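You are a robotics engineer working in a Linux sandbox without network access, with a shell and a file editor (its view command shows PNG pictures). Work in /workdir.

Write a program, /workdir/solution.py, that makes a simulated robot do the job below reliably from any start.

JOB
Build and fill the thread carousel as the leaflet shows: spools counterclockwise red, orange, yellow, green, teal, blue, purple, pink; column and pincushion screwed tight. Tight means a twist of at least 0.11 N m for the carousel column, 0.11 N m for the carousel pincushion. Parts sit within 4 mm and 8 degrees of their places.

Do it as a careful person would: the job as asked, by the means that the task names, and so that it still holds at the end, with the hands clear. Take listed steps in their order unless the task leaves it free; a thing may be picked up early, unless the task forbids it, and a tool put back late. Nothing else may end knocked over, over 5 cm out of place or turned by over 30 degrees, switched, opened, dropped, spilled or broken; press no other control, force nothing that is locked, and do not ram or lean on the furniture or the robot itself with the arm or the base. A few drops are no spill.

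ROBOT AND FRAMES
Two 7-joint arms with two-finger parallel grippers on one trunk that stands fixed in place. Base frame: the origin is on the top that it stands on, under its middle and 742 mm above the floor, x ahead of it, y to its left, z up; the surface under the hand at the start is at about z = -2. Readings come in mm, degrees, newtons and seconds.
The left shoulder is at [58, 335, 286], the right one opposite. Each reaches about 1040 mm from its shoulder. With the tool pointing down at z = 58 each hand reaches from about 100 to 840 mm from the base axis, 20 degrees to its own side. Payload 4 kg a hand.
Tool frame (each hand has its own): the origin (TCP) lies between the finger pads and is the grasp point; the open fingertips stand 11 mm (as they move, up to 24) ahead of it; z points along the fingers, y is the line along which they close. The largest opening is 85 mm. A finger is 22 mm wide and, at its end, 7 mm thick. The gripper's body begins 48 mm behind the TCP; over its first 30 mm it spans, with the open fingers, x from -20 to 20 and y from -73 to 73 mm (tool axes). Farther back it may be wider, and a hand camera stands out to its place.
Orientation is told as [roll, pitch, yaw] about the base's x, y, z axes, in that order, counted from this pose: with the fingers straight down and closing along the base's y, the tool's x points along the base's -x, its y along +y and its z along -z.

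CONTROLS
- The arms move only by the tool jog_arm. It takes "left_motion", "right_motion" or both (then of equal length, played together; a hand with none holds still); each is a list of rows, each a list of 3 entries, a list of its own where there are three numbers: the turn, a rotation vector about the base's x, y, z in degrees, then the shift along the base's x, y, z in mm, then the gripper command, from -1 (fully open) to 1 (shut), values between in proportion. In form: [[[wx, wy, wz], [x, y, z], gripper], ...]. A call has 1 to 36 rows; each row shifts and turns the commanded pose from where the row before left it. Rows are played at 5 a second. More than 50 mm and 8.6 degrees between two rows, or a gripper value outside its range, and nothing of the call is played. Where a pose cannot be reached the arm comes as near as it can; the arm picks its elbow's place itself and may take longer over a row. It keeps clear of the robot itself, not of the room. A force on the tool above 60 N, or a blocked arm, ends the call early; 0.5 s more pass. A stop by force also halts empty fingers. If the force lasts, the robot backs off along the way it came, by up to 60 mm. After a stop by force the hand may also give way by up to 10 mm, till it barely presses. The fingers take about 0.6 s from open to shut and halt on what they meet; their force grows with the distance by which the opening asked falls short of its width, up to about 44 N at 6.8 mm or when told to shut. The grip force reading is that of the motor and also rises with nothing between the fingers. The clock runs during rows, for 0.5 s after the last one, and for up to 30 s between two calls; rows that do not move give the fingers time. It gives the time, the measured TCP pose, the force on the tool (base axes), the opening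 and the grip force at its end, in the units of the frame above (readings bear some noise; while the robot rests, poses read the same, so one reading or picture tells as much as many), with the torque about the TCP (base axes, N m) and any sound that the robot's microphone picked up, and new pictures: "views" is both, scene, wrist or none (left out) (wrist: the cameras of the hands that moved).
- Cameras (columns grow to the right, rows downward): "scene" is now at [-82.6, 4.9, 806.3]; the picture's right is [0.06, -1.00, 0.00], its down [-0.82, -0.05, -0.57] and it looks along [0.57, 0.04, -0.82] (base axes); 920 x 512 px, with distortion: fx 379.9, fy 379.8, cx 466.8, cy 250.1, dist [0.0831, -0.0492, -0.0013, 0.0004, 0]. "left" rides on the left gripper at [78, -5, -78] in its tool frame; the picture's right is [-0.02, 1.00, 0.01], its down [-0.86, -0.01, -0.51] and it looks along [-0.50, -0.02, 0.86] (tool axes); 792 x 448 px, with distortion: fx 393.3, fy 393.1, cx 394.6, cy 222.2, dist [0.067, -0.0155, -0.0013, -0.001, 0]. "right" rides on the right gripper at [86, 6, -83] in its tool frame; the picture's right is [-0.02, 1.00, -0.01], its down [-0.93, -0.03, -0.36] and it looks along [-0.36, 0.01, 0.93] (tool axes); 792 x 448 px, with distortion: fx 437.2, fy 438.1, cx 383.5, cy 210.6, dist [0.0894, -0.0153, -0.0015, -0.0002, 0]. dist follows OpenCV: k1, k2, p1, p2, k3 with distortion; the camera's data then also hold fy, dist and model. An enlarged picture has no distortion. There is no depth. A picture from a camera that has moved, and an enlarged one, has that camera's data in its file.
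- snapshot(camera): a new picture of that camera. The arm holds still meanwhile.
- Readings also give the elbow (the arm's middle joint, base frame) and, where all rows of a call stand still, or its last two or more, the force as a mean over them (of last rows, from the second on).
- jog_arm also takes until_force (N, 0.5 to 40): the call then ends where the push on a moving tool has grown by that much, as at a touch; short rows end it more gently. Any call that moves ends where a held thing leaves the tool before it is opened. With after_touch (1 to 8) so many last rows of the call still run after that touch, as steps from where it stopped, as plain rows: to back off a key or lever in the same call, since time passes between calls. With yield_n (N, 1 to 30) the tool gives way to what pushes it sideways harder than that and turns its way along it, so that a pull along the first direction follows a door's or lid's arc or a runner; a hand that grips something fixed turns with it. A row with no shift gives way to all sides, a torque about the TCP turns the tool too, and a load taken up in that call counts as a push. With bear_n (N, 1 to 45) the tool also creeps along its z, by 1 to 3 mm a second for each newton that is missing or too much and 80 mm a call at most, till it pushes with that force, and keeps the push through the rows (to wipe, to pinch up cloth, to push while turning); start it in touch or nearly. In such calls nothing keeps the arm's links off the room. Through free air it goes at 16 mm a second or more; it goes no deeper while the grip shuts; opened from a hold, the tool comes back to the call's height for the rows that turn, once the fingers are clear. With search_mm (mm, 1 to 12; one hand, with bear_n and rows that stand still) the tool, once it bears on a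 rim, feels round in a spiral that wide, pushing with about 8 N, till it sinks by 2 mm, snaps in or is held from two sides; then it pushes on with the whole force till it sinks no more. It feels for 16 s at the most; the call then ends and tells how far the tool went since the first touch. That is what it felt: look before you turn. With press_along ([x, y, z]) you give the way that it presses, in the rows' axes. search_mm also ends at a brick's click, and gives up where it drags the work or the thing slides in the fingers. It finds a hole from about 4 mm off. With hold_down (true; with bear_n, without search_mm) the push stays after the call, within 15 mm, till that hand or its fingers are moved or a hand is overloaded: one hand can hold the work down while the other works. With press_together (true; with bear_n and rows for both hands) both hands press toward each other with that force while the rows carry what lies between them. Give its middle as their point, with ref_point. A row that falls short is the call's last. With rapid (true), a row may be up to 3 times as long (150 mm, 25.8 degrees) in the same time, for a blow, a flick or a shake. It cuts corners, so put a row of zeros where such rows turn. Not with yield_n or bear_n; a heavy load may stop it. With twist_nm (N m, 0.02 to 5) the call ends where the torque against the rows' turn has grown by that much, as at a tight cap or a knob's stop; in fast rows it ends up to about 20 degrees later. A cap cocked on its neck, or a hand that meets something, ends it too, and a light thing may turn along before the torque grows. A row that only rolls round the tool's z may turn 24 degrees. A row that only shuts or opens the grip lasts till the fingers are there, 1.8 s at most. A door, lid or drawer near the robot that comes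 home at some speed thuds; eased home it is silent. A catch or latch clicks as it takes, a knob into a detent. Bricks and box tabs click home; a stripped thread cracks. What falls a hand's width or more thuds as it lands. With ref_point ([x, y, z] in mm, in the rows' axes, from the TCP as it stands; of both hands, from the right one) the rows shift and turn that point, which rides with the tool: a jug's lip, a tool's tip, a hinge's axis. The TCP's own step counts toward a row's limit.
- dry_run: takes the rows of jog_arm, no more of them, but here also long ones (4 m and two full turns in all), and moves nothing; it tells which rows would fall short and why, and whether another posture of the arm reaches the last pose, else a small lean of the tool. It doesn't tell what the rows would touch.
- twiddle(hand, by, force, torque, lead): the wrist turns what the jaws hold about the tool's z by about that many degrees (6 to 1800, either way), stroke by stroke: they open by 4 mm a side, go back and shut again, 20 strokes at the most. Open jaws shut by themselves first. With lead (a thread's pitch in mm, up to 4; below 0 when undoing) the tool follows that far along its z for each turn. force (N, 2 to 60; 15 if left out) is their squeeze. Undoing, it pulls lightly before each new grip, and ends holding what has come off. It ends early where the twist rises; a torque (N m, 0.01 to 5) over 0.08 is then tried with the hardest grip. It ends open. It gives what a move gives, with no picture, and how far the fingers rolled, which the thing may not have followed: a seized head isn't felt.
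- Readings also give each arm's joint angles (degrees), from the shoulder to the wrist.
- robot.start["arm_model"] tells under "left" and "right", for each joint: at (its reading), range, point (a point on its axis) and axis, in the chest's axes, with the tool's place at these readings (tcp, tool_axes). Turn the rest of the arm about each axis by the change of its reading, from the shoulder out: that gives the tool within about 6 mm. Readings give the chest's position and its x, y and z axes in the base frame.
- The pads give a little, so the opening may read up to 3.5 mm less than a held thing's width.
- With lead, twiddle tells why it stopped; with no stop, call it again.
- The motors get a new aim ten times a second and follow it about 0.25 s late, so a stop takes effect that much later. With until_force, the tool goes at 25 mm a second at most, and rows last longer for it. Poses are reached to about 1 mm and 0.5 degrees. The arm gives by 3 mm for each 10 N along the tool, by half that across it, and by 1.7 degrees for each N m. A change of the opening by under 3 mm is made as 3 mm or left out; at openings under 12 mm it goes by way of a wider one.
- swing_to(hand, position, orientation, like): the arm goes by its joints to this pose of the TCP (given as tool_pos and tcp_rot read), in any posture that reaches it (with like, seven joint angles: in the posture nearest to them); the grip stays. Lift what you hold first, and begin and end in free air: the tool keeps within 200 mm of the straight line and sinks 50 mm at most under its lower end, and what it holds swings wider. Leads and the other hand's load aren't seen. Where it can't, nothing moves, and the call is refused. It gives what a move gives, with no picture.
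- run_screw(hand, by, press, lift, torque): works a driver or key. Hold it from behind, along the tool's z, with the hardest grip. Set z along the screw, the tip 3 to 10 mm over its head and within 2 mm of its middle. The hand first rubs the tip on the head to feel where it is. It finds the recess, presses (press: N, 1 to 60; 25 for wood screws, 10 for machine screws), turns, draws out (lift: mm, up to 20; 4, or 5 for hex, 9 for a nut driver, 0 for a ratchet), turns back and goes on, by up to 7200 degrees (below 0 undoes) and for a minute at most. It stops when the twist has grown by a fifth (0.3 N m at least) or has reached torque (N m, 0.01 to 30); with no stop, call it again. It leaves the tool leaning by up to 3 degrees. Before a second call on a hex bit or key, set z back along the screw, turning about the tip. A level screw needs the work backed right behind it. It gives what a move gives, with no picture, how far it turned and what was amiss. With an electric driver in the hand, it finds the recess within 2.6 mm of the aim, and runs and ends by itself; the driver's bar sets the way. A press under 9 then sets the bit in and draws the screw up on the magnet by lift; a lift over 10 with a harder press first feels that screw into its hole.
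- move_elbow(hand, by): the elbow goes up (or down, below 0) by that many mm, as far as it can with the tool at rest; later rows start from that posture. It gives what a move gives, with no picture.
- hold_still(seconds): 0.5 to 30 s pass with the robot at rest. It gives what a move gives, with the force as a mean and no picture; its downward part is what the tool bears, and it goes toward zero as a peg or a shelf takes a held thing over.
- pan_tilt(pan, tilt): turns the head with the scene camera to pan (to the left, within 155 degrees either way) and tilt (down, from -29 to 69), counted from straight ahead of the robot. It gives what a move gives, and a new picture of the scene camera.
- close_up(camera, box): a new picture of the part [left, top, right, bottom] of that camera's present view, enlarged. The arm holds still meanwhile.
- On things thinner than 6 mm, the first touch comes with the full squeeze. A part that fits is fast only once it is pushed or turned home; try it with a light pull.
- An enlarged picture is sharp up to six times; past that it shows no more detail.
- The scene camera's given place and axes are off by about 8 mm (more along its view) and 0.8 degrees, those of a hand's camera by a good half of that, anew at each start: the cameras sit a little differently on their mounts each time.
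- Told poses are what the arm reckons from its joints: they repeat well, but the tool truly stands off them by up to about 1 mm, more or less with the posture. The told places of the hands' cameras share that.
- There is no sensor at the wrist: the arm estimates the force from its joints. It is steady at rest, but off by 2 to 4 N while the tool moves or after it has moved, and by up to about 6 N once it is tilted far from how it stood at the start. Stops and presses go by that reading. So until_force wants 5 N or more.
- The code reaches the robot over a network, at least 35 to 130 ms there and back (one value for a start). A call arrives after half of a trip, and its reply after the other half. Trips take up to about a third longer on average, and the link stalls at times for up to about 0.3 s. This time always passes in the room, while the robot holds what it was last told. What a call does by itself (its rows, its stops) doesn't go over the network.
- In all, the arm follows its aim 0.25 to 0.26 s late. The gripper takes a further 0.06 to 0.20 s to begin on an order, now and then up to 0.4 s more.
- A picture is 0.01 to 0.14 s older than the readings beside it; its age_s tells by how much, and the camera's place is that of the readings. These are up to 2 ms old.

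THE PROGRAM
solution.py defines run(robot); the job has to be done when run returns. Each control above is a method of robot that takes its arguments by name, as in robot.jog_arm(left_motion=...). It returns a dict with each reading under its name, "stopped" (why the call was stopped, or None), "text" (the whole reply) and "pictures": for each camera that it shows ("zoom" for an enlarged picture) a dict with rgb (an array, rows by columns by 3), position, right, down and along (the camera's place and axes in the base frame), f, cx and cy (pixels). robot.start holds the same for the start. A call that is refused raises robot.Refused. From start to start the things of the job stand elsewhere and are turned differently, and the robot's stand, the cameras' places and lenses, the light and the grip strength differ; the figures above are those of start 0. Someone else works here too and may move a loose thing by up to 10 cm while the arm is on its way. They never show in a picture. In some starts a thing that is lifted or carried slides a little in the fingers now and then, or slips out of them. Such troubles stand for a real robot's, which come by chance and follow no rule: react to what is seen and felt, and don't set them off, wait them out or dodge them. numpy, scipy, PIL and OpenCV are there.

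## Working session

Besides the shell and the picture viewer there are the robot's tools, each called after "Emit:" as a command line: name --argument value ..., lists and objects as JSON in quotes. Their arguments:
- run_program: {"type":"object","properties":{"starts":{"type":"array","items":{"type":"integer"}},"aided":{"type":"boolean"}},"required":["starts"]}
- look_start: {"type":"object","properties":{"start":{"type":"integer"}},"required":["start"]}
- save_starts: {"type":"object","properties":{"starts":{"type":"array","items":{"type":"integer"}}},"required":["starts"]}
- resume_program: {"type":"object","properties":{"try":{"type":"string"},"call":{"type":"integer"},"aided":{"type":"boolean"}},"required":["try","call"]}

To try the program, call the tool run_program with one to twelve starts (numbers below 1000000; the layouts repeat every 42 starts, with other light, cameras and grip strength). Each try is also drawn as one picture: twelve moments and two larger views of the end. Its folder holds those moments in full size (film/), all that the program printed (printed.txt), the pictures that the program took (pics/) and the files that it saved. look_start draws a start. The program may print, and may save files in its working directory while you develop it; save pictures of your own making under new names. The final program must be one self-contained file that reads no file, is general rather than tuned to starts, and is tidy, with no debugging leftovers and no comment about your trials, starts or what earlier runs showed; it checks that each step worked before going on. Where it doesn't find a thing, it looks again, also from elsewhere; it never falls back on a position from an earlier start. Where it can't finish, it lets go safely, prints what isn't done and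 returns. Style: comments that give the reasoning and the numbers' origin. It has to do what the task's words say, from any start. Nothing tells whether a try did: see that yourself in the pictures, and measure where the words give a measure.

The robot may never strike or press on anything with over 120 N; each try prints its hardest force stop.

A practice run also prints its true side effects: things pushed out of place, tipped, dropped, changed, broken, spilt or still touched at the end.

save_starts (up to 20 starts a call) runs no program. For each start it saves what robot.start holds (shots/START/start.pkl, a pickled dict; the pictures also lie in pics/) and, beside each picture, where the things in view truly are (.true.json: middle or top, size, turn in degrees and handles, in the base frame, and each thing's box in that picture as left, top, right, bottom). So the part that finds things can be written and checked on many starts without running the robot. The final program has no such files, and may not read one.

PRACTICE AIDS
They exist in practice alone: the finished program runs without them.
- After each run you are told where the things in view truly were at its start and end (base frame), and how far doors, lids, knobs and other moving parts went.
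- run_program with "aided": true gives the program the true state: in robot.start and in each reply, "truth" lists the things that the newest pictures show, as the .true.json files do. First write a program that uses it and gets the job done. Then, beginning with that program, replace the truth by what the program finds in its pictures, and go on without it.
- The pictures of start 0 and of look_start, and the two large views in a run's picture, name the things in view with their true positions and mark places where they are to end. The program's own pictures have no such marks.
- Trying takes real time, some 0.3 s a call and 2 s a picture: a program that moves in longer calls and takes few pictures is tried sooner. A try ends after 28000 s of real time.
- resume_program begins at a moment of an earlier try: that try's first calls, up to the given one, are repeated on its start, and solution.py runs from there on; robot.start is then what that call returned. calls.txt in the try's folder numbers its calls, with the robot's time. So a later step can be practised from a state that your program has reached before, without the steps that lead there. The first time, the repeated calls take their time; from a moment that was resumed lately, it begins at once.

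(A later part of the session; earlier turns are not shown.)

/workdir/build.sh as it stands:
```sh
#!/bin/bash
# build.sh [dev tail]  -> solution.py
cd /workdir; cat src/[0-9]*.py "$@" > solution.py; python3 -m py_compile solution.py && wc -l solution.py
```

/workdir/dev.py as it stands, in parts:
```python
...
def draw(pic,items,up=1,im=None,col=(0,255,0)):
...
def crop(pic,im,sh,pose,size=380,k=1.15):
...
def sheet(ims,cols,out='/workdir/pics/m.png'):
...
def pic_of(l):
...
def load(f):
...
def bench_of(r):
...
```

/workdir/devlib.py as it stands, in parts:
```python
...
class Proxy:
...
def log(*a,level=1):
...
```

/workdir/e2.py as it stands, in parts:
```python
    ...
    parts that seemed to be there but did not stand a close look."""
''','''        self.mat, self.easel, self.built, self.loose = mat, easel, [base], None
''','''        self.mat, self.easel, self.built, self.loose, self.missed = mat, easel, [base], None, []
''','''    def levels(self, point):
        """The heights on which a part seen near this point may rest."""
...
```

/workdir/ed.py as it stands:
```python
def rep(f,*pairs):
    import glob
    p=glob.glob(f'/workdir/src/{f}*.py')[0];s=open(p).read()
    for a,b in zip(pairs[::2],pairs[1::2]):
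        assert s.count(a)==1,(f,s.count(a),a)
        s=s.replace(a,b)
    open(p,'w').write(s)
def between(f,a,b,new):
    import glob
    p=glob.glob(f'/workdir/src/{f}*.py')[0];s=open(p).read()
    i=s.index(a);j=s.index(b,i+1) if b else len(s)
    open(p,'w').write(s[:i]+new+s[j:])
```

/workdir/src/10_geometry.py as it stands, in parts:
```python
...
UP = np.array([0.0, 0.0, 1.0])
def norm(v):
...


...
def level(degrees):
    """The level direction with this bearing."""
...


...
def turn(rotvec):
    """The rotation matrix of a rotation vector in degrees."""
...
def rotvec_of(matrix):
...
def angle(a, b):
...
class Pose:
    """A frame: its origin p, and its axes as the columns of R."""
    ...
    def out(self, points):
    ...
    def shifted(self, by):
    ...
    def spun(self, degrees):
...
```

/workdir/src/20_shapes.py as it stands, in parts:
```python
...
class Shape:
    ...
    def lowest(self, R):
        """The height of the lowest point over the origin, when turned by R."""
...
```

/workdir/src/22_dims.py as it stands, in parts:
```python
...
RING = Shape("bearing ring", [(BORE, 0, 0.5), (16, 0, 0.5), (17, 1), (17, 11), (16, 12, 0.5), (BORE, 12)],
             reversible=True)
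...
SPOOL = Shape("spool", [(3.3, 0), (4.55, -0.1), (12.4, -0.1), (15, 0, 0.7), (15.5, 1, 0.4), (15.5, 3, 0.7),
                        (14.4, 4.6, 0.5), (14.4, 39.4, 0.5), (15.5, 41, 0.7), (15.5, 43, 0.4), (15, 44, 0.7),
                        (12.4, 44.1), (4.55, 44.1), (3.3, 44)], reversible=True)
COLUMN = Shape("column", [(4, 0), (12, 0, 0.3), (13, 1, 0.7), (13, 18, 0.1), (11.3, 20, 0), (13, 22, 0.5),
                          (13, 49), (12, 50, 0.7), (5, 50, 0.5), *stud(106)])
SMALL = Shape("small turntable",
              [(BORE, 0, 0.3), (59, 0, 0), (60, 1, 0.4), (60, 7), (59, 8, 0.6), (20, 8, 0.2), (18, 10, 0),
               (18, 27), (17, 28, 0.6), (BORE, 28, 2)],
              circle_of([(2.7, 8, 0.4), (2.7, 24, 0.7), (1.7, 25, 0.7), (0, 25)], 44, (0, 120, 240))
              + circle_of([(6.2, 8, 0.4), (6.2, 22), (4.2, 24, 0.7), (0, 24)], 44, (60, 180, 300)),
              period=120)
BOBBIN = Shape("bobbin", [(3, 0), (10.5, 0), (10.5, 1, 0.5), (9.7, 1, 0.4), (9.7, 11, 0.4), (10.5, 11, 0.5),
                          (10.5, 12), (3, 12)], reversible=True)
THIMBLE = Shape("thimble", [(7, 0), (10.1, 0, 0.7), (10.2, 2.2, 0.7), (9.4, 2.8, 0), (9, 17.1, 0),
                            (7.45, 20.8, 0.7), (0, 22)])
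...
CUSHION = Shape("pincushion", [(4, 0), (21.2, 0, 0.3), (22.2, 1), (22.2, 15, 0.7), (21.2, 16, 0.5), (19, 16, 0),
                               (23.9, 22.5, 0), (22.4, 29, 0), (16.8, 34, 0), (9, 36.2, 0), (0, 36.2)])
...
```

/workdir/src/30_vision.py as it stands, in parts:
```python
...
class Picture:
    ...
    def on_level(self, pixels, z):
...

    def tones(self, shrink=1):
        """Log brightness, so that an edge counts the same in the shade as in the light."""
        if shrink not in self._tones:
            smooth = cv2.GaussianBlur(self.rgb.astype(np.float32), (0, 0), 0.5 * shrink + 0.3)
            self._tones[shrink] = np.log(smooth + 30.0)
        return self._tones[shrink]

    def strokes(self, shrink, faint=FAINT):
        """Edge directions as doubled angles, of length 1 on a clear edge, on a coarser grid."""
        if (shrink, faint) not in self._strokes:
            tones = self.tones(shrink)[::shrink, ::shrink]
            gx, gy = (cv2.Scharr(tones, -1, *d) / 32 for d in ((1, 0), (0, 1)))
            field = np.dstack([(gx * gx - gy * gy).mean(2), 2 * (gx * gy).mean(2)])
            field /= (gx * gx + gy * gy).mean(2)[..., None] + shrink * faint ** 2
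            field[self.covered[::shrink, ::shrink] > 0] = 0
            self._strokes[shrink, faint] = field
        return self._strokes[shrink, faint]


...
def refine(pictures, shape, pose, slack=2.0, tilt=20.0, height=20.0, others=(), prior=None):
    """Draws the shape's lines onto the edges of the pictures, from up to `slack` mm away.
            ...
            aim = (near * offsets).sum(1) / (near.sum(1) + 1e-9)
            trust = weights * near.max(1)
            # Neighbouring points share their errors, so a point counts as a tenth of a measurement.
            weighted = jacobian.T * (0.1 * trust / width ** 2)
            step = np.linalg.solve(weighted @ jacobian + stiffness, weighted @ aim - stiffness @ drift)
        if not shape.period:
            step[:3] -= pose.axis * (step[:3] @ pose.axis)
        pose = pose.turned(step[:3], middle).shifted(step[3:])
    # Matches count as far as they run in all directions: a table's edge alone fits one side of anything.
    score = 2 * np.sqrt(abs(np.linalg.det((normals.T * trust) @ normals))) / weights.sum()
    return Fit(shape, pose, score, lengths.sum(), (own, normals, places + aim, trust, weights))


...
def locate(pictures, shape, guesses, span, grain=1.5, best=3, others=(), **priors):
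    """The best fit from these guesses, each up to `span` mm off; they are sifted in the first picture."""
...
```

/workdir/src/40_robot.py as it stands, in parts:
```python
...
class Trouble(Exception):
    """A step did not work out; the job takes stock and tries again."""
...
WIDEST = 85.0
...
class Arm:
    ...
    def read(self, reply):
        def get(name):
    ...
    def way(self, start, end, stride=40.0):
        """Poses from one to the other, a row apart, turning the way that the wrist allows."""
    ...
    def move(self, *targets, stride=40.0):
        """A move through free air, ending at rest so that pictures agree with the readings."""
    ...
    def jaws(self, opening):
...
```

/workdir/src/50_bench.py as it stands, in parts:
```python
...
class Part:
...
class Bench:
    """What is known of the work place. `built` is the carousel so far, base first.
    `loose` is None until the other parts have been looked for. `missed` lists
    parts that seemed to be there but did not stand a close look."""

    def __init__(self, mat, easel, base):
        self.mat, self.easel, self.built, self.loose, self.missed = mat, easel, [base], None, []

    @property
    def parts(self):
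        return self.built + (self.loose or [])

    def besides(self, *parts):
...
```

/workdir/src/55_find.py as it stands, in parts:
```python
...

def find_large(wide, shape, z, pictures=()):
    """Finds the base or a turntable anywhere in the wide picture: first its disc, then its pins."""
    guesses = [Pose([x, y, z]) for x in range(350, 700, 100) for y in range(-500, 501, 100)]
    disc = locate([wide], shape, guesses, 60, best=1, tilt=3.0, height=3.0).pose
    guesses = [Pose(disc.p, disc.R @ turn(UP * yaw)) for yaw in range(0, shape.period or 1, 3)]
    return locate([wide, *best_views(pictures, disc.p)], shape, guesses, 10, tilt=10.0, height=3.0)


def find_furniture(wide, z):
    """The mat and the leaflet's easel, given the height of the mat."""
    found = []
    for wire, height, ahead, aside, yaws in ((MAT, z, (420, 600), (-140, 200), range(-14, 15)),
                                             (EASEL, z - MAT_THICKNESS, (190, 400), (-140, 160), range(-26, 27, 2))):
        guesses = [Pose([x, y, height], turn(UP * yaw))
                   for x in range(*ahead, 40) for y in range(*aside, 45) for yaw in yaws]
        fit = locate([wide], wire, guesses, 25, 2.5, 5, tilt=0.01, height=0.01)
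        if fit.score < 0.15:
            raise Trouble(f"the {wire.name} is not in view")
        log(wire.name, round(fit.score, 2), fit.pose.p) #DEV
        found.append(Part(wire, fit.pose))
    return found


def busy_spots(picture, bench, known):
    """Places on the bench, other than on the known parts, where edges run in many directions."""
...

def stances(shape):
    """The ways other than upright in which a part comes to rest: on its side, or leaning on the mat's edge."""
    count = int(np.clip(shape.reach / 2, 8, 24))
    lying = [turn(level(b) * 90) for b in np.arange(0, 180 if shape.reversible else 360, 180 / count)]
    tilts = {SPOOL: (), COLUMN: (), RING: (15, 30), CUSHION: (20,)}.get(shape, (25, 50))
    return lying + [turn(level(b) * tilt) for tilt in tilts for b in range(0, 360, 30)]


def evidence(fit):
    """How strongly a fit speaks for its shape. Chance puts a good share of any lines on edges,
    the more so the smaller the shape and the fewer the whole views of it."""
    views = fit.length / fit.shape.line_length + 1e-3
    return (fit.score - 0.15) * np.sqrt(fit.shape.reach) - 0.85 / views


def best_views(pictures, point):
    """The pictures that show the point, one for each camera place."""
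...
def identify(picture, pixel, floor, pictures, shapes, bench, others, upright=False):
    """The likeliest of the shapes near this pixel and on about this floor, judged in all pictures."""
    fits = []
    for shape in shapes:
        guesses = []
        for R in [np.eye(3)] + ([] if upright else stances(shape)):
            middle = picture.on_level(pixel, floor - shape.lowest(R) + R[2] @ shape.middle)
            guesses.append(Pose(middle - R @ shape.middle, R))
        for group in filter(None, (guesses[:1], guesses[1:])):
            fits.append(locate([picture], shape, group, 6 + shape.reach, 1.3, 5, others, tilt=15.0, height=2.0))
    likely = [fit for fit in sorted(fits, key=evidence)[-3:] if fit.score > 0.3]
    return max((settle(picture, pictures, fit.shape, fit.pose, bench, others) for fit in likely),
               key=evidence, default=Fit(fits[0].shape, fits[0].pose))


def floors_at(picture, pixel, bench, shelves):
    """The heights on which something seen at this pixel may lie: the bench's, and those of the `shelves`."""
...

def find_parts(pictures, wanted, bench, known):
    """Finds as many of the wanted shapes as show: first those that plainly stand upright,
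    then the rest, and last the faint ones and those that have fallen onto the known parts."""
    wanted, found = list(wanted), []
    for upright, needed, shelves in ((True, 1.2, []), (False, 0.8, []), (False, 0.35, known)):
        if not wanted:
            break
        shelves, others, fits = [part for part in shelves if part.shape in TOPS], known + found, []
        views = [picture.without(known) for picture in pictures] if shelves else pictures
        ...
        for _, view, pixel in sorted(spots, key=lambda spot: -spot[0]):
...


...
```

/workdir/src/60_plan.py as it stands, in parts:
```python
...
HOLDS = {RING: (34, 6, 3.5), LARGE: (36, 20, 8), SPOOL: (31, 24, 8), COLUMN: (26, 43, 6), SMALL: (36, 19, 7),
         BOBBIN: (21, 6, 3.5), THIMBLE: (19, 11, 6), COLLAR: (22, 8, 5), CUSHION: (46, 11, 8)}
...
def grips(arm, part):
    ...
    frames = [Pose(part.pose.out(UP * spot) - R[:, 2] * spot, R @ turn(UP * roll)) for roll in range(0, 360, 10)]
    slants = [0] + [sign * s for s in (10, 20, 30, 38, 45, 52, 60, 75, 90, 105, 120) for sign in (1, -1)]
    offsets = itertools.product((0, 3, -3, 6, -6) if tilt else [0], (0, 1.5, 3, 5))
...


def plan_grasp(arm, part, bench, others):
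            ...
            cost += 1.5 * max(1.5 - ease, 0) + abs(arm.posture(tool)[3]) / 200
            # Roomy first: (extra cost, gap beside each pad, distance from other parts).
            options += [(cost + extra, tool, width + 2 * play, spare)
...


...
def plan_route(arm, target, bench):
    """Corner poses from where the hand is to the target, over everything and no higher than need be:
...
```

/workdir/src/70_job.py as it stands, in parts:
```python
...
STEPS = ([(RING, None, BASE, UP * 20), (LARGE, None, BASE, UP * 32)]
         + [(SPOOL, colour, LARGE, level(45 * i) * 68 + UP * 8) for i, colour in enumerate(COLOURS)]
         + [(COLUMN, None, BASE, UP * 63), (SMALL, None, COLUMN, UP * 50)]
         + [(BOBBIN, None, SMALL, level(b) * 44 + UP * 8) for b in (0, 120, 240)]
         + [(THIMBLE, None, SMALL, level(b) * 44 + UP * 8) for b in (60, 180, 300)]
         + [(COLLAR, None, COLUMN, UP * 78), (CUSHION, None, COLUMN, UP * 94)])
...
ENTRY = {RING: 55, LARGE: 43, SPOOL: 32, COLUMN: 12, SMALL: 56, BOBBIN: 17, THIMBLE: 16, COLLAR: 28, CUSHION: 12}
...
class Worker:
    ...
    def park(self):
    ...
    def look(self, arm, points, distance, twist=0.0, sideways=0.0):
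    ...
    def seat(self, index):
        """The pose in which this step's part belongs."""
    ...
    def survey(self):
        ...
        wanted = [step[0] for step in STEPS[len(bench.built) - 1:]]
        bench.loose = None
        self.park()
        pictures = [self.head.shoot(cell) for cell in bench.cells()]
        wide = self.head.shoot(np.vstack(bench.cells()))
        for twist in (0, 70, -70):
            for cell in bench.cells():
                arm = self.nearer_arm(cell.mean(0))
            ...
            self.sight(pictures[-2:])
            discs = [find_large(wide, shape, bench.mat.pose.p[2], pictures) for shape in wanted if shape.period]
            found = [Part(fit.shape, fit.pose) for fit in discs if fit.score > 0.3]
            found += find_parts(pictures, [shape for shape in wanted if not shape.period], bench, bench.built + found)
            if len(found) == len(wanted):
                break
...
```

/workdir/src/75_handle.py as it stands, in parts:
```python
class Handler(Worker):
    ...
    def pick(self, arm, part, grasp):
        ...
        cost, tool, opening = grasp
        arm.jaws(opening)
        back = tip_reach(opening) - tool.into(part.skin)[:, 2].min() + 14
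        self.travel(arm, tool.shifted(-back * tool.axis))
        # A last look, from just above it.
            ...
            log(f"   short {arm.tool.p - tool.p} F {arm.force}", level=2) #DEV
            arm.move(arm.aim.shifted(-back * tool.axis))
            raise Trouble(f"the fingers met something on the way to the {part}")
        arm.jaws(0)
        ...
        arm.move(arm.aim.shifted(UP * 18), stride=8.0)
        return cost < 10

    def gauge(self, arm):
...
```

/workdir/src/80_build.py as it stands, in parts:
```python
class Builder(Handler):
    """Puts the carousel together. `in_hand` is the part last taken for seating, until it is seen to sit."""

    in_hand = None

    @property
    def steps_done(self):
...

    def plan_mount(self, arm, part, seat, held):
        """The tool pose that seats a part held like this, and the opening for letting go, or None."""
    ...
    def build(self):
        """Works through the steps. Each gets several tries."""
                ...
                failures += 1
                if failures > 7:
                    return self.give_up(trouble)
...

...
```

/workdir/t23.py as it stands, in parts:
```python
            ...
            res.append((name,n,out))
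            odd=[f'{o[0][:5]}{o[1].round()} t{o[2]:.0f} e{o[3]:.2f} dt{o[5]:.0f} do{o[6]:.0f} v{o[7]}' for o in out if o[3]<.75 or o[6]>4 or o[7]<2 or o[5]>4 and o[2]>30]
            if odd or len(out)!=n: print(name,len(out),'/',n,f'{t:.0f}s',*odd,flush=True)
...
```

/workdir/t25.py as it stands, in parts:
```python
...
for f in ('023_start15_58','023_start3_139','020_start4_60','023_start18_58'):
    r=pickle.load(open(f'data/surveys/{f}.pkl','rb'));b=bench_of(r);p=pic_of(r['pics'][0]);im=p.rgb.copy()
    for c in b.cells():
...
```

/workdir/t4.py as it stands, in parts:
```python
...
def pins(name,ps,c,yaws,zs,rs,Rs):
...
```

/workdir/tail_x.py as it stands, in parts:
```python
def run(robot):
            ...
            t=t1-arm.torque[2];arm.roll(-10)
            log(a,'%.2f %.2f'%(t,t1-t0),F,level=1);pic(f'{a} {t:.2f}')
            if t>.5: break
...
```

```bash
cd /workdir; cat > e4.py <<'EOF'
from ed import *
between('55','def stances(','def evidence(','''def stances(shape):
    """The ways other than upright in which a part comes to rest: on its side, leaning on something, or on its head."""
    count = int(np.clip(shape.reach / 2, 8, 24))
    lying = [turn(level(b) * 90) for b in np.arange(0, 180 if shape.reversible else 360, 180 / count)]
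    tilts = {SPOOL: (), COLUMN: (), RING: (15, 30), THIMBLE: (25, 50, 172), CUSHION: (20, 165)}.get(shape, (25, 50))
    return lying + [turn(level(b) * tilt) for tilt in tilts for b in range(0, 360, 30 if tilt < 90 else 90)]


''')
rep('60','90, 105, 120)','90, 105, 120, 135)')
EOF
python3 e4.py; export OMP_NUM_THREADS=1 OPENBLAS_NUM_THREADS=1; sed -i 's/ or o\[5\]>4 and o\[2\]>30\]/]/' t23.py; timeout 1500 python3 t23.py sv_b '*'
```

```text
019_start0_279 12 / 12 14s spool[310. 160.  31.] t0 e1.98 dt1 do0 v1
019_start0_364 11 / 11 13s spool[310. 160.  31.] t0 e1.98 dt1 do0 v1
019_start0_59 18 / 18 25s spool[310. 160.  31.] t0 e1.96 dt1 do0 v1
019_start1_58 18 / 18 25s spool[664.  36.  14.] t89 e1.19 dt7 do7 v2
019_start3_279 11 / 11 14s bobbi[345. -12.   7.] t39 e0.51 dt2 do1 v3
019_start3_351 9 / 9 14s bobbi[345. -12.   8.] t39 e0.54 dt2 do0 v3
019_start3_58 18 / 18 23s bobbi[345. -12.   8.] t43 e0.64 dt2 do0 v3
020_start14_59 17 / 18 21s
020_start2_332 14 / 14 40s colla[ 656. -193.    8.] t91 e0.65 dt99 do0 v2
020_start2_59 18 / 18 29s colla[ 657. -193.    8.] t91 e0.68 dt99 do0 v2
020_start5_57 18 / 18 43s bobbi[ 355. -159.    1.] t89 e0.64 dt1 do0 v3 thimb[643. 390.   0.] t88 e0.55 dt1 do0 v2
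020_start8_59 18 / 18 31s bobbi[330.  57.   9.] t43 e0.63 dt1 do0 v3
023_start0_59 18 / 18 23s spool[314. 162.  21.] t0 e1.88 dt10 do11 v2
023_start11_286 11 / 11 21s bobbi[ 592. -302.    7.] t0 e0.74 dt1 do0 v2
023_start12_118 17 / 17 20s bobbi[ 473. -183.   11.] t0 e0.75 dt1 do0 v3
023_start15_275 12 / 12 27s thimb[275. 362.   2.] t89 e0.80 dt161 do160 v2 bobbi[ 525. -149.    8.] t0 e0.58 dt1 do0 v3
023_start15_505 4 / 4 10s thimb[275. 362.   2.] t89 e0.81 dt263 do263 v2
023_start15_58 18 / 18 49s thimb[383. 244.  13.] t0 e1.20 dt1 do347 v3 thimb[275. 363.   1.] t88 e0.75 dt161 do430 v2 bobbi[508. 143.   8.] t0 e0.69 dt0 do0 v3 bobbi[ 525. -149.    8.] t0 e0.54 dt1 do0 v3
023_start18_473 4 / 4 8s thimb[675.  10.   5.] t179 e1.07 dt1 do255 v2
023_start18_571 3 / 3 8s thimb[674.  10.   5.] t174 e1.07 dt1 do282 v3
023_start18_58 18 / 18 19s thimb[626.   2.  15.] t0 e1.07 dt0 do210 v3
023_start19_430 7 / 7 18s bobbi[363. -73.  10.] t36 e0.69 dt211 do0 v3
023_start19_59 18 / 18 23s bobbi[363. -74.   9.] t32 e0.53 dt255 do1 v3
023_start3_139 18 / 18 62s beari[489.  59.  33.] t0 e2.01 dt1 do99 v3 bobbi[345. -12.   8.] t42 e0.72 dt1 do0 v3
023_start3_58 17 / 18 20s
023_start7_60 18 / 18 27s thimb[623.  95.  15.] t0 e0.72 dt1 do0 v2
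bearing ring 27 [1.04 1.07 1.44 1.61]
spool 264 [1.16 1.55 1.94 2.19]
column 42 [1.77 1.89 1.98 2.04]
bobbin 131 [0.51 0.64 0.87 1.03]
thimble 145 [0.55 0.91 1.16 1.28]
collar 51 [0.65 0.85 1.11 1.27]
pincushion 51 [1.14 1.37 1.45 1.64]
```

```bash
cd /workdir; cat > t29.py <<'EOF'
exec(open('dev.py').read())
ims=[]
for f,at,sh in (('020_start14_59',(675,88,3),BOBBIN),('023_start3_58',(345,-12,8),BOBBIN),('019_start1_58',(664,36,14),SPOOL)):
    r=pickle.load(open(f'data/surveys/{f}.pkl','rb'));b=bench_of(r);P=[pic_of(l) for l in r['pics'][1:]]
    p=min(b.loose,key=lambda p:norm(p.middle-at));others=b.besides(p)
    print(f,p.middle,p.pose.axis,[(t['centre']) for t in r['truth'] if norm(np.array(t['centre'])-at)<15])
    for s,v,px in [s for v in P for s in busy_spots(v,b,others)]:
        if norm(v.on_level(px,at[2])-at)<30:
            fit=identify(v,px,list(floors_at(v,px,b,[]))[0],P,[sh],b,others+[b.mat]);print('  spot',P.index(v),round(s,2),v.on_level(px,at[2]),'%.2f %.2f'%(fit.score,evidence(fit)),fit.pose.out(sh.middle),fit.pose.axis)
    V=best_views(P,p.middle)
    print('  ',[(P.index(v),round(refine([v],sh,p.pose,1,1,.2,others+[b.mat]).score,2)) for v in V])
    ims+=[crop(v,v.rgb,sh,p.pose,200,2) for v in (V*3)[:3]]+[crop(v,draw(v,[(sh,p.pose)],4),sh,p.pose,200,2) for v in (V*3)[:3]]
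sheet(ims,6)
EOF
python3 t29.py
```

```text
020_start14_59 [675.09  87.63   3.52] [ 0.99 -0.01 -0.13] [[677.0, 88.0, 4.0]]
  spot 3 0.26 [674.77  82.91   3.  ] 0.36 0.25 [675.03  87.79   3.32] [ 0.99  0.01 -0.13]
  spot 9 0.38 [675.84  82.     3.  ] 0.00 -850.52 [671.6   88.55   0.28] [-0.02 -0.05  1.  ]
   [(3, np.float64(0.41)), (9, np.float64(0.31))]
023_start3_58 [345.11 -11.88   8.  ] [-0.69 -0.05  0.72] [[344.0, -11.0, 8.0]]
  spot 2 0.3 [341.96 -16.35   8.  ] 0.30 0.13 [343.18 -12.23   1.78] [-0.  0.  1.]
  spot 8 0.2 [346.62  -1.47   8.  ] 0.00 -850.52 [346.53 -10.55  11.72] [0.16 0.12 0.98]
  spot 10 0.27 [347.96 -22.15   8.  ] 0.00 -850.52 [351.59 -21.48  11.79] [0.01 0.03 1.  ]
   [(2, np.float64(0.61)), (8, np.float64(0.33)), (10, np.float64(0.25))]
019_start1_58 [668.82  36.01   9.01] [ 0.96 -0.27  0.01] [[668.0, 37.0, 9.0]]
  spot 3 0.3 [683.71  19.87  14.  ] 0.47 1.19 [663.86  35.76  14.3 ] [ 0.96 -0.27  0.01]
  spot 3 0.28 [646.74  50.79  14.  ] 0.47 1.19 [663.86  35.76  14.3 ] [ 0.96 -0.27  0.01]
  spot 3 0.47 [646.68  31.81  14.  ] 0.47 1.19 [663.86  35.76  14.3 ] [ 0.96 -0.27  0.01]
  spot 9 0.34 [686.38  43.75  14.  ] 0.46 1.14 [668.81  36.02   9.03] [ 0.96 -0.27  0.01]
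  spot 9 0.32 [679.55  22.81  14.  ] 0.46 1.14 [668.81  36.02   9.03] [ 0.96 -0.27  0.01]
  spot 9 0.28 [657.52  54.33  14.  ] 0.46 1.13 [668.8   36.01   9.03] [ 0.96 -0.27  0.01]
  spot 9 0.32 [652.64  31.62  14.  ] 0.46 1.13 [668.8   36.02   9.04] [ 0.96 -0.27  0.01]
   [(3, np.float64(0.53)), (9, np.float64(0.38))]
```

View /workdir/pics/m.png

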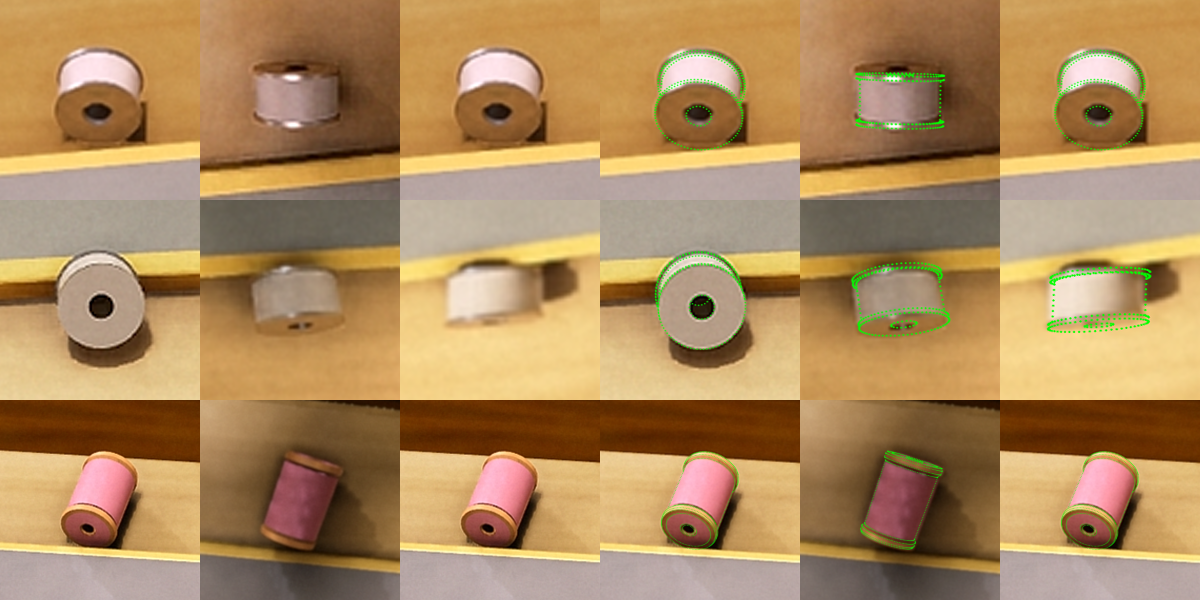

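```bash
cd /workdir; cat > e5.py <<'EOF'
from ed import *
rep('30','''    # Matches count as far as they run in all directions: a table's edge alone fits one side of anything.
    score = 2 * np.sqrt(abs(np.linalg.det((normals.T * trust) @ normals))) / weights.sum()
''','''    # Matches count only if they run in several directions: a table's edge fits one side of anything.
    score = min(trust.sum(), 3 * np.sqrt(abs(np.linalg.det((normals.T * trust) @ normals)))) / weights.sum()
''')
rep('55','if fit.score > 0.3]\n    return max((settle','if fit.score > 0.25]\n    return max((settle',
'def find_parts(pictures, wanted, bench, known):','def find_parts(pictures, wanted, bench, known, faintest=0.4):','(False, 0.35, known)','(False, faintest, known)')
rep('70','for twist in (0, 70, -70):\n            for cell','for twist, faintest in ((0, 0.4), (70, 0.3), (-70, 0.1)):\n            for cell',
'''            found += find_parts(pictures, [shape for shape in wanted if not shape.period], bench, bench.built + found)
''','''            rest = [shape for shape in wanted if not shape.period]
            found += find_parts(pictures, rest, bench, bench.built + found, faintest)
''')
between('55','def find_large(','def find_furniture','''def find_large(wide, shape, z, pictures=(), leans=(0,)):
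    """Finds the base or a turntable anywhere in the wide picture: first its disc, then its pins."""
    turns = [turn(level(b) * lean) for lean in leans for b in range(0, 360 if lean else 1, 30)]
    guesses = [Pose([x, y, z - shape.lowest(R)], R)
               for R in turns for x in range(350, 700, 100) for y in range(-500, 501, 100)]
    leeway = 3.0 + max(leans) / 3
    disc = locate([wide], shape, guesses, 60, best=len(turns), tilt=leeway, height=leeway).pose
    guesses = [disc.spun(yaw) for yaw in range(0, shape.period or 1, 3)]
    return locate([wide, *best_views(pictures, disc.p)], shape, guesses, 10, tilt=10.0, height=leeway)


def find_turntables(wide, pictures, shapes, z):
    """Those of the turntables that show, flat on the mat or else leaning on something."""
    for shape in shapes:
        fit = find_large(wide, shape, z, pictures)
        if fit.score < 0.35:
            fit = max(fit, find_large(wide, shape, z, pictures, (14, 28, 42)), key=evidence)
        log(f"   {shape.name} {fit.score:.2f} {fit.pose.p} tilt {fit.pose.tilt:.0f}", level=2) #DEV
        if fit.score > 0.27:
            yield Part(shape, fit.pose)


''')
rep('70','''            discs = [find_large(wide, shape, bench.mat.pose.p[2], pictures) for shape in wanted if shape.period]
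            found = [Part(fit.shape, fit.pose) for fit in discs if fit.score > 0.3]
            rest = [shape for shape in wanted if not shape.period]
''','''            found = list(find_turntables(wide, pictures, discs, bench.mat.pose.p[2]))
''','''        bench.loose = None
        self.park()
''','''        discs, rest = [shape for shape in wanted if shape.period], [shape for shape in wanted if not shape.period]
        bench.loose = None
        self.park()
''')
EOF
python3 e5.py; export OMP_NUM_THREADS=1 OPENBLAS_NUM_THREADS=1; cat > t30.py <<'EOF'
exec(open('dev.py').read())
S=[]
for f in sorted(glob.glob('data/surveys/023*')):
    r=pickle.load(open(f,'rb'));b=bench_of(r);P=[pic_of(l) for l in r['pics']]
    for p in b.loose:
        if p.shape.period:
            fit=find_large(P[0],p.shape,b.mat.pose.p[2],P[1:]);S.append((round(float(fit.score),2),round(norm(fit.pose.p-p.pose.p))))
print(sorted(S))
t=time.time();fit=find_large(P[0],SMALL,b.mat.pose.p[2],P[1:],(14,28,42));print(time.time()-t,fit.score,fit.pose.p,fit.pose.tilt)
EOF
timeout 300 python3 t30.py; timeout 270 python3 t23.py sv_c 020_start14_59 '*start3_58' '023_start19_59' 020_start5_57 '023_start15_*'
```

```text
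[(0.44, 0), (0.45, 0), (0.46, 0), (0.46, 0), (0.46, 0), (0.48, 0), (0.5, 0), (0.5, 0), (0.51, 0), (0.51, 0), (0.51, 0), (0.52, 0), (0.52, 0), (0.53, 0), (0.53, 0), (0.53, 0), (0.53, 0), (0.53, 0), (0.54, 0), (0.55, 0), (0.55, 0), (0.55, 0), (0.55, 0), (0.55, 0), (0.55, 0), (0.56, 0), (0.56, 0), (0.56, 0), (0.56, 0), (0.56, 0), (0.57, 0), (0.58, 0)]
6.269148349761963 0.5096806968896067 [365.55 366.54   4.32] 0.46276038321726026
020_start14_59 17 / 18 23s
020_start5_57 18 / 18 31s thimb[643. 390.   0.] t88 e0.67 dt1 do0 v2
023_start15_275 12 / 12 32s thimb[275. 362.   2.] t89 e0.84 dt161 do160 v2 bobbi[ 525. -149.    8.] t0 e0.66 dt1 do0 v3
023_start15_505 4 / 4 12s thimb[275. 362.   2.] t89 e0.84 dt263 do263 v2
023_start15_58 18 / 18 56s thimb[383. 244.  13.] t0 e1.23 dt1 do347 v3 thimb[275. 363.   1.] t88 e0.79 dt161 do430 v2 bobbi[508. 143.   8.] t0 e0.74 dt0 do0 v3 bobbi[ 525. -149.    8.] t0 e0.61 dt1 do0 v3
023_start19_59 18 / 18 29s bobbi[363. -73.  10.] t37 e0.74 dt255 do0 v3
bearing ring 6 [1.24 1.24 1.33 1.6 ]
spool 51 [1.53 1.71 1.96 2.21]
column 7 [2.13 2.13 2.14 2.15]
bobbin 20 [0.61 0.65 0.81 1.02]
thimble 23 [0.67 0.79 1.22 1.33]
collar 8 [0.91 0.98 1.14 1.2 ]
pincushion 8 [1.35 1.46 1.67 1.75]
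```

```bash
cd /workdir; cat > e6.py <<'EOF'
from ed import *
rep('50','''`missed` lists
    parts that seemed to be there but did not stand a close look."""''','''`missed` lists parts that seemed
    to be there but did not stand a close look, and `balked` the tool poses of grasps that failed."""''',
'''        self.mat, self.easel, self.built, self.loose, self.missed = mat, easel, [base], None, []
''','''        self.mat, self.easel, self.built, self.loose = mat, easel, [base], None
        self.missed, self.balked = [], []
''')
rep('60','''            # Roomy first:''','''            cost += 2.5 * sum(norm(tool.p - old.p) < 10 and abs(tool.R[:, 1] @ old.R[:, 1]) > 0.85
                              and angle(tool.axis, old.axis) < 12 for old in bench.balked)
            # Roomy first:''')
rep('75','''            arm.move(arm.aim.shifted(-back * tool.axis))
            raise Trouble(f"the fingers met''','''            bench.balked.append(tool)
            arm.move(arm.aim.shifted(-back * tool.axis))
            raise Trouble(f"the fingers met''','''            arm.jaws(opening)
            arm.move(arm.aim.shifted(-back * tool.axis))
''','''            bench.balked.append(tool)
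            arm.jaws(opening)
            arm.move(arm.aim.shifted(-back * tool.axis))
''','''        return cost < 10
''','''        return angle(arm.held.axis, -UP) < 6
''')
EOF
python3 e6.py; cat > tail_drop.py <<'EOF'
def run(robot):
    global PX
    cv2.setNumThreads(1)
    PX=Proxy(robot)
    rng=np.random.default_rng(int(abs(robot.start['left_tool_pos'][0])*1000+robot.start['pictures']['scene']['f']*100))
    drops=set(rng.choice(20,7,replace=False).tolist());log('drops',sorted(drops))
    slip_on=Builder.slip_on
    def dropping(self,arm,index):
        if index in drops:
            drops.remove(index);shape=arm.load.shape
            tool,_=self.plan_mount(arm,arm.load,self.seat(index),arm.held)
            target=tool.shifted(UP*(ENTRY[shape]+12)) if shape.period else tool.shifted(UP*(ENTRY[shape]+15)-tool.R[:,0]*(shape.radius+2))
            poses=[]
            for t in plan_route(arm,target,self.bench): poses+=arm.way(poses[-1] if poses else arm.aim,t)
            d=np.array([norm((p.p-target.p)[:2]) for p in poses]);k=min(int(np.argmin(np.abs(d-d[0]*rng.uniform(.05,.7)))),33)
            chunk=poses[:k+2]
            rows=[[rotvec_of(b.R@a.R.T).tolist(),(b.p-a.p).tolist(),1. if i<k else 1-2*(HOLDS[shape][0]+8)/WIDEST] for i,(a,b) in enumerate(zip([arm.aim]+chunk,chunk))]
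            log('DROP',index,arm.load,'row',k,'of',len(poses),'at',(poses[k]@arm.held).p-self.bench.built[0].pose.p)
            arm.read(self.robot.jog_arm(**{f'{arm.side}_motion':rows}));arm.aim=arm.tool;arm.grip=rows[-1][2]
            lost,arm.load=arm.load,None
            raise Trouble(f'the {lost} was dropped')
        return slip_on(self,arm,index)
    Builder.slip_on=dropping
    job=Builder(PX);job.patience=3
    try:
        job.build();log('END',job.steps_done,'of',len(STEPS),level=0)
    except BaseException: log(traceback.format_exc(),level=1);log(traceback.format_exc().split('\n')[-2],level=0)
EOF
python3 - <<'EOF'
import sys;sys.path.insert(0,'/workdir')
from ed import *
rep('80','    in_hand = None\n','    in_hand = None\n    patience = 7\n','if failures > 7:','if failures > self.patience:')
EOF
./build.sh devlib.py tail_drop.py
```

```text
1939 solution.py
```

Emit:
run_program --starts '[42,43,44,45,46,47,50,53,54,56,57,60]' --aided true

```text
start 42: the simulator could not run this start; take another

start 43: the program ran to its end; ended at 1762 s after 803 calls; force stops 0; side effects: none; picture: runs/024_start43/film.png
truly, at the start (base frame, mm): carousel base middle [424.0, 61.0, 41.0], turned -92.0 degrees; bearing ring middle [592.0, -242.0, 10.0], turned 63.0 degrees; large turntable middle [415.0, -172.0, 24.0], turned 41.0 degrees; carousel spool middle [651.0, 398.0, 26.0], turned -1.0 degrees; carousel spool middle [588.0, 329.0, 26.0], turned -155.0 degrees; carousel spool middle [513.0, 516.0, 9.0], turned -5.0 degrees; carousel spool middle [522.0, 193.0, 26.0], turned -85.0 degrees; carousel spool middle [633.0, 215.0, 26.0], turned -43.0 degrees; carousel spool middle [634.0, 120.0, 26.0], turned 150.0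 degrees; carousel spool middle [474.0, 375.0, 26.0], turned 26.0 degrees; carousel spool middle [668.0, 37.0, 9.0], turned -106.0 degrees; small turntable middle [385.0, 409.0, 18.0], turned -176.0 degrees; carousel bobbin middle [353.0, -32.0, 10.0], turned 178.0 degrees; carousel thimble middle [646.0, 254.0, 15.0], turned 166.0 degrees; carousel bobbin middle [608.0, -60.0, 10.0], turned 110.0 degrees; carousel thimble middle [373.0, 213.0, 15.0], turned 143.0 degrees
truly, at the end (base frame, mm): carousel base middle [424.0, 61.0, 41.0], turned -92.0 degrees; bearing ring middle [425.0, 61.0, 30.0], turned 101.0 degrees; large turntable middle [424.0, 61.0, 56.0], turned 122.0 degrees; carousel spool middle [440.0, 127.0, 67.0], turned -31.0 degrees; carousel spool middle [388.0, 118.0, 67.0], turned 175.0 degrees; carousel spool middle [358.0, 76.0, 67.0], turned -107.0 degrees; carousel spool middle [367.0, 24.0, 67.0], turned -118.0 degrees; carousel spool middle [409.0, -5.0, 67.0], turned -88.0 degrees; carousel spool middle [460.0, 3.0, 67.0], turned 140.0 degrees; carousel spool middle [490.0, 46.0, 67.0], turned 36.0 degrees; carousel spool middle [482.0, 97.0, 67.0], turned -140.0 degrees; small turntable middle [425.0, 61.0, 131.0], turned 132.0 degrees; carousel bobbin middle [467.0, 70.0, 131.0], turned 158.0 degrees; carousel thimble middle [646.0, 254.0, 15.0], turned 166.0 degrees; carousel bobbin middle [438.0, -257.0, 10.0], turned -118.0 degrees; carousel thimble middle [373.0, 214.0, 15.0], turned 143.0 degrees
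Stopped because the carousel is not where it was. Not yet on the carousel: bobbin, thimble, thimble, thimble, collar, pincushion.
[803] END 14 of 20

start 44: the simulator could not run this start; take another

start 45: the simulator could not run this start; take another

start 46: the simulator could not run this start; take another

start 47: the simulator could not run this start; take another

start 50: the simulator could not run this start; take another

start 53: the simulator could not run this start; take another

start 54: the simulator could not run this start; take another

start 56: the simulator could not run this start; take another

start 57: the program ran to its end; ended at 267 s after 125 calls; force stops 0; side effects: none; picture: runs/024_start57/film.png
truly, at the start (base frame, mm): carousel base middle [435.0, 54.0, 40.0], turned -122.0 degrees; bearing ring middle [616.0, -283.0, 8.0], turned 88.0 degrees; large turntable middle [445.0, -271.0, 22.0], turned -61.0 degrees; carousel spool middle [612.0, -25.0, 24.0], turned -68.0 degrees; carousel spool middle [563.0, 273.0, 24.0], turned 0.0 degrees; carousel spool middle [535.0, 341.0, 24.0], turned -180.0 degrees; carousel spool middle [643.0, 158.0, 7.0], turned 101.0 degrees; carousel spool middle [331.0, 245.0, 24.0], turned -149.0 degrees; carousel spool middle [395.0, 280.0, 24.0], turned -132.0 degrees; carousel spool middle [342.0, 138.0, 24.0], turned 16.0 degrees; carousel spool middle [436.0, 182.0, 24.0], turned -164.0 degrees; small turntable middle [396.0, 384.0, 16.0], turned 4.0 degrees; carousel bobbin middle [508.0, 143.0, 8.0], turned 100.0 degrees; carousel thimble middle [434.0, -132.0, 13.0], turned 66.0 degrees; carousel bobbin middle [524.0, -148.0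, 8.0], turned 13.0 degrees; carousel thimble middle [383.0, 244.0, 13.0], turned 162.0 degrees
truly, at the end (base frame, mm): carousel base middle [435.0, 54.0, 40.0], turned -122.0 degrees; bearing ring middle [435.0, 54.0, 28.0], turned 129.0 degrees; large turntable middle [365.0, 29.0, 56.0], turned -102.0 degrees; carousel spool middle [612.0, -25.0, 24.0], turned -68.0 degrees; carousel spool middle [563.0, 273.0, 24.0], turned 0.0 degrees; carousel spool middle [535.0, 341.0, 24.0], turned -180.0 degrees; carousel spool middle [643.0, 158.0, 7.0], turned 101.0 degrees; carousel spool middle [331.0, 245.0, 24.0], turned -149.0 degrees; carousel spool middle [395.0, 280.0, 24.0], turned -132.0 degrees; carousel spool middle [342.0, 138.0, 24.0], turned 16.0 degrees; carousel spool middle [436.0, 182.0, 24.0], turned -164.0 degrees; small turntable middle [396.0, 384.0, 16.0], turned 4.0 degrees; carousel bobbin middle [459.0, 247.0, 8.0], turned 80.0 degrees; carousel thimble middle [434.0, -132.0, 13.0], turned 66.0 degrees; carousel bobbin middle [525.0, -148.0, 8.0], turned 13.0 degrees; carousel thimble middle [383.0, 244.0, 13.0], turned 162.0 degrees
Stopped because the carousel is not where it was. Not yet on the carousel: large turntable, red spool, orange spool, yellow spool, green spool, teal spool, blue spool, purple spool, pink spool, column, small turntable, bobbin, bobbin, bobbin, thimble, thimble, thimble, collar, pincushion.
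[125] END 1 of 20

start 60: the simulator could not run this start; take another
```

```bash
cd /workdir; ls -d runs/024*; for d in runs/024*; do echo $d $(ls $d | wc -l) $(tail -1 $d/log.txt 2>/dev/null | cut -c1-100); done; df -h /workdir /tmp | cat; free -m; du -sh runs; ps aux --sort=-%cpu | head -5 | cut -c1-200
```

```text
runs/024_start42
runs/024_start43
runs/024_start44
runs/024_start45
runs/024_start46
runs/024_start47
runs/024_start50
runs/024_start53
runs/024_start54
runs/024_start56
runs/024_start57
runs/024_start60
runs/024_start42 5 [64 124s] small turntable 0.52 [386.1 361.8 7.9] tilt 0
runs/024_start43 39 [803 1762s] END 14 of 20
runs/024_start44 5 [63 123s] small turntable 0.55 [429.7 391. 9.1] tilt 0
runs/024_start45 5 [64 130s] small turntable 0.52 [400.5 422.4 6.4] tilt 0
runs/024_start46 5 [64 132s] small turntable 0.50 [326.1 353. 3.2] tilt 0
runs/024_start47 5 [64 124s] small turntable 0.55 [435. 356.9 0.5] tilt 0
runs/024_start50 5 [63 124s] small turntable 0.48 [414.5 334.9 6.5] tilt 0
runs/024_start53 5 [63 124s] small turntable 0.55 [387.4 330.7 1.7] tilt 0
runs/024_start54 5 [64 125s] small turntable 0.52 [463.9 286.5 4.7] tilt 0
runs/024_start56 5 [63 124s] small turntable 0.51 [392.4 415.6 4.1] tilt 0
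runs/024_start57 14 [125 267s] END 1 of 20
runs/024_start60 5 [63 123s] small turntable 0.47 [389.9 289.7 4.5] tilt 0
Filesystem      Size  Used Avail Use% Mounted on
/dev/vda        252G  9.7G   72G  12% /
/dev/vda        252G  9.7G   72G  12% /
               total        used        free      shared  buff/cache   available
Mem:            3984         328        3706          13         148        3656
Swap:              0           0           0
7.7G	runs
USER       PID %CPU %MEM    VSZ   RSS TTY      STAT START   TIME COMMAND
root         1  0.3  0.3  65636 13604 ?        S<Ll 06:50   1:41 /process_api --firecracker-init --addr 0.0.0.0:2024 --max-ws-buffer-size 32768 --block-local-connections --log-vsock-port 5002 --contro
root      7375  0.1  0.0      0     0 ?        I    14:11   0:04 [kdamond.0]
root        51  0.1  0.0      0     0 ?        S    06:50   0:40 [kswapd0]
```

```bash
cd /workdir; cat > e7.py <<'EOF'
from ed import *
between('30','    def tones(self','    def strokes(','''    def smoothed(self, shrink):
        """Log brightness, so that an edge counts the same in the shade as in the light."""
        return np.log(cv2.GaussianBlur(self.rgb.astype(np.float32), (0, 0), 0.5 * shrink + 0.3) + 30.0)

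    def tones(self, shrink):
        if shrink not in self._tones:
            self._tones[shrink] = self.smoothed(shrink)
        return self._tones[shrink]

''')
rep('30','tones = self.tones(shrink)[::shrink, ::shrink]','tones = self.smoothed(shrink)[::shrink, ::shrink]')
EOF
python3 e7.py; rm -rf runs/024_start{42,44,45,46,47,50,53,54,56,60}; export OMP_NUM_THREADS=1 OPENBLAS_NUM_THREADS=1; python3 -m cProfile -o /tmp/prof t31.py; python3 -c "
import pstats;pstats.Stats('/tmp/prof').sort_stats('cumtime').print_stats(22)" | tail -24 | cut -c1-130; grep -E "DROP|TROUBLE|survey" runs/024_start43/log.txt | cut -c1-220; tail -22 runs/024_start43/log.txt | cut -c1-160
```

```text
imports 102
loaded 128
   large turntable 0.58 [ 445.06 -271.06    2.89] tilt 0
   small turntable 0.45 [396.24 383.76   1.8 ] tilt 0
discs 177
parts 262 88.66552805900574 18
[([1], [(1, 0.015)]), ([1], [(2, 0.06), (2, 0.015), (3, 0.015)]), ([1], [(2, 0.06), (2, 0.015), (3, 0.015)]), ([1], [(2, 0.06), (2, 0.015), (3, 0.015)]), ([1], [(2, 0.06), (2, 0.015), (3, 0.015)])] (511, 920, 3)
    522/1    0.005    0.000   89.297   89.297 {built-in method builtins.exec}
        1    0.001    0.001   89.297   89.297 t31.py:1(<module>)
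        1    0.019    0.019   87.477   87.477 /workdir/src/55_find.py:141(find_parts)
      300    0.137    0.000   85.914    0.286 /workdir/src/55_find.py:116(identify)
     1729    0.044    0.000   60.542    0.035 /workdir/src/30_vision.py:219(locate)
     7091    5.608    0.001   54.033    0.008 /workdir/src/30_vision.py:141(refine)
    50858    1.763    0.000   35.542    0.001 /workdir/src/30_vision.py:82(trace)
   182930    0.115    0.000   30.445    0.000 {built-in method builtins.sorted}
    22622    0.029    0.000   30.214    0.001 /workdir/src/30_vision.py:222(<genexpr>)
    20893    0.202    0.000   30.185    0.001 /workdir/src/30_vision.py:210(slide)
    20893    0.692    0.000   29.401    0.001 /workdir/src/30_vision.py:191(sweep)
    50868    8.898    0.000   25.496    0.001 /workdir/src/20_shapes.py:65(outline)
232654/155407    0.075    0.000   25.351    0.000 {built-in method builtins.max}
      642    0.004    0.000   25.264    0.039 /workdir/src/55_find.py:127(<genexpr>)
      342    0.043    0.000   25.260    0.074 /workdir/src/55_find.py:92(settle)
    20089   11.896    0.001   11.896    0.001 {matchTemplate}
    29293    3.231    0.000    9.831    0.000 /workdir/src/30_vision.py:103(edges_across)
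    70510    8.328    0.000    8.805    0.000 /workdir/src/20_shapes.py:46(hides)
  1977803    7.718    0.000    7.718    0.000 {method 'reduce' of 'numpy.ufunc' objects}
    10260    0.212    0.000    5.556    0.001 /workdir/src/30_vision.py:96(in_line)
   763584    0.599    0.000    5.425    0.000 /workdir/src/10_geometry.py:7(norm)


[63 125s] survey 20 / 20 14 pink spool [669.  36.   8.] t89 e1.7; yellow spool [514. 516.   8.] t90 e1.5 margin (10, 'orange')
[135 269s] DROP 1 large turntable row 8 of 13 at [ -2.9 -64.8  93.8]
[136 273s] TROUBLE the large turntable was dropped
[171 335s] survey 19 / 19 14 pink spool [669.  37.   9.] t89 e1.7; yellow spool [514. 516.   8.] t90 e1.5 margin (11, 'orange')
[297 611s] DROP 6 teal spool row 7 of 16 at [115.8  69.2  91.5]
[298 614s] TROUBLE the teal spool was dropped
[332 676s] survey 14 / 14 14 pink spool [669.  36.   9.] t89 e1.8 margin (13, 'pink')
[430 883s] DROP 9 pink spool row 4 of 8 at [113.2  64.5  66.8]
[431 885s] TROUBLE the pink spool was dropped
[465 946s] survey 11 / 11 14  margin (96, 'pink')
[548 1239s] DROP 12 bobbin row 12 of 15 at [ 27.1  31.  167.8]
[549 1243s] TROUBLE the bobbin was dropped
[583 1304s] survey 8 / 8 14  margin 0
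[610 1360s] DROP 13 bobbin row 9 of 18 at [102.2 -64.5 183.3]
[611 1363s] TROUBLE the bobbin was dropped
[644 1422s] survey 7 / 7 14 bobbin [537. -11.   9.] t0 e0.7 margin 0
[672 1496s] DROP 14 bobbin row 10 of 14 at [ 12.3 -37.5 153.8]
[673 1499s] TROUBLE the bobbin was dropped
[706 1560s] survey 6 / 6 14  margin 0
[739 1635s] TROUBLE the carousel is not where it was
[774 1700s] TROUBLE the carousel is not where it was
[801 1751s] TROUBLE the carousel is not where it was
[736 1632s]    down [ 0.2  0.4 14.4] F [ 0.6 -0.5  0.8]
[736 1632s] JAM bobbin 14.4
[739 1635s]    pins 0.03
[739 1635s]    sight small turntable 0.10 pins 0.03 shift [3.7 5.2 9.5] spin 0.3 tilt 0.4
[739 1635s] TROUBLE the carousel is not where it was
[739 1635s] checkpoint trouble
[742 1645s]    pins 0.19
[742 1645s]    sight small turntable 0.26 pins 0.19 shift [-7.4 -0.1  9.6] spin -1.5 tilt 0.4
[744 1647s]    gauge 0.66 foot [ 0.4  0.2 26.6] change [ 0.1 -0.5  0. ] lean [-0.1  0.2]
[744 1647s] put down bobbin at [ 438.5 -256.9    3.7] tilt 0 tool [-0. -0. -1.]
[746 1654s]    at [-0.5 -0.   0.2] F [1.  0.6 1.5] joints [ 12.2  36.5   2.  118.   -2.6  25.7  34.9]
[774 1700s]    pins 0.03
[774 1700s]    sight small turntable 0.07 pins 0.03 shift [13.3 -8.2 10.9] spin 0.2 tilt 0.6
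[774 1700s] TROUBLE the carousel is not where it was
[774 1700s] checkpoint trouble
[777 1712s]    pins 0.14
[777 1712s]    sight small turntable 0.29 pins 0.14 shift [-8.6 -1.1 10.7] spin -4.7 tilt 0.2
[801 1751s]    pins 0.05
[801 1751s]    sight small turntable 0.04 pins 0.05 shift [-3.2  2.2 25.8] spin -0.5 tilt 0.3
[801 1751s] TROUBLE the carousel is not where it was
[801 1751s] checkpoint trouble
[803 1762s] END 14 of 20
```

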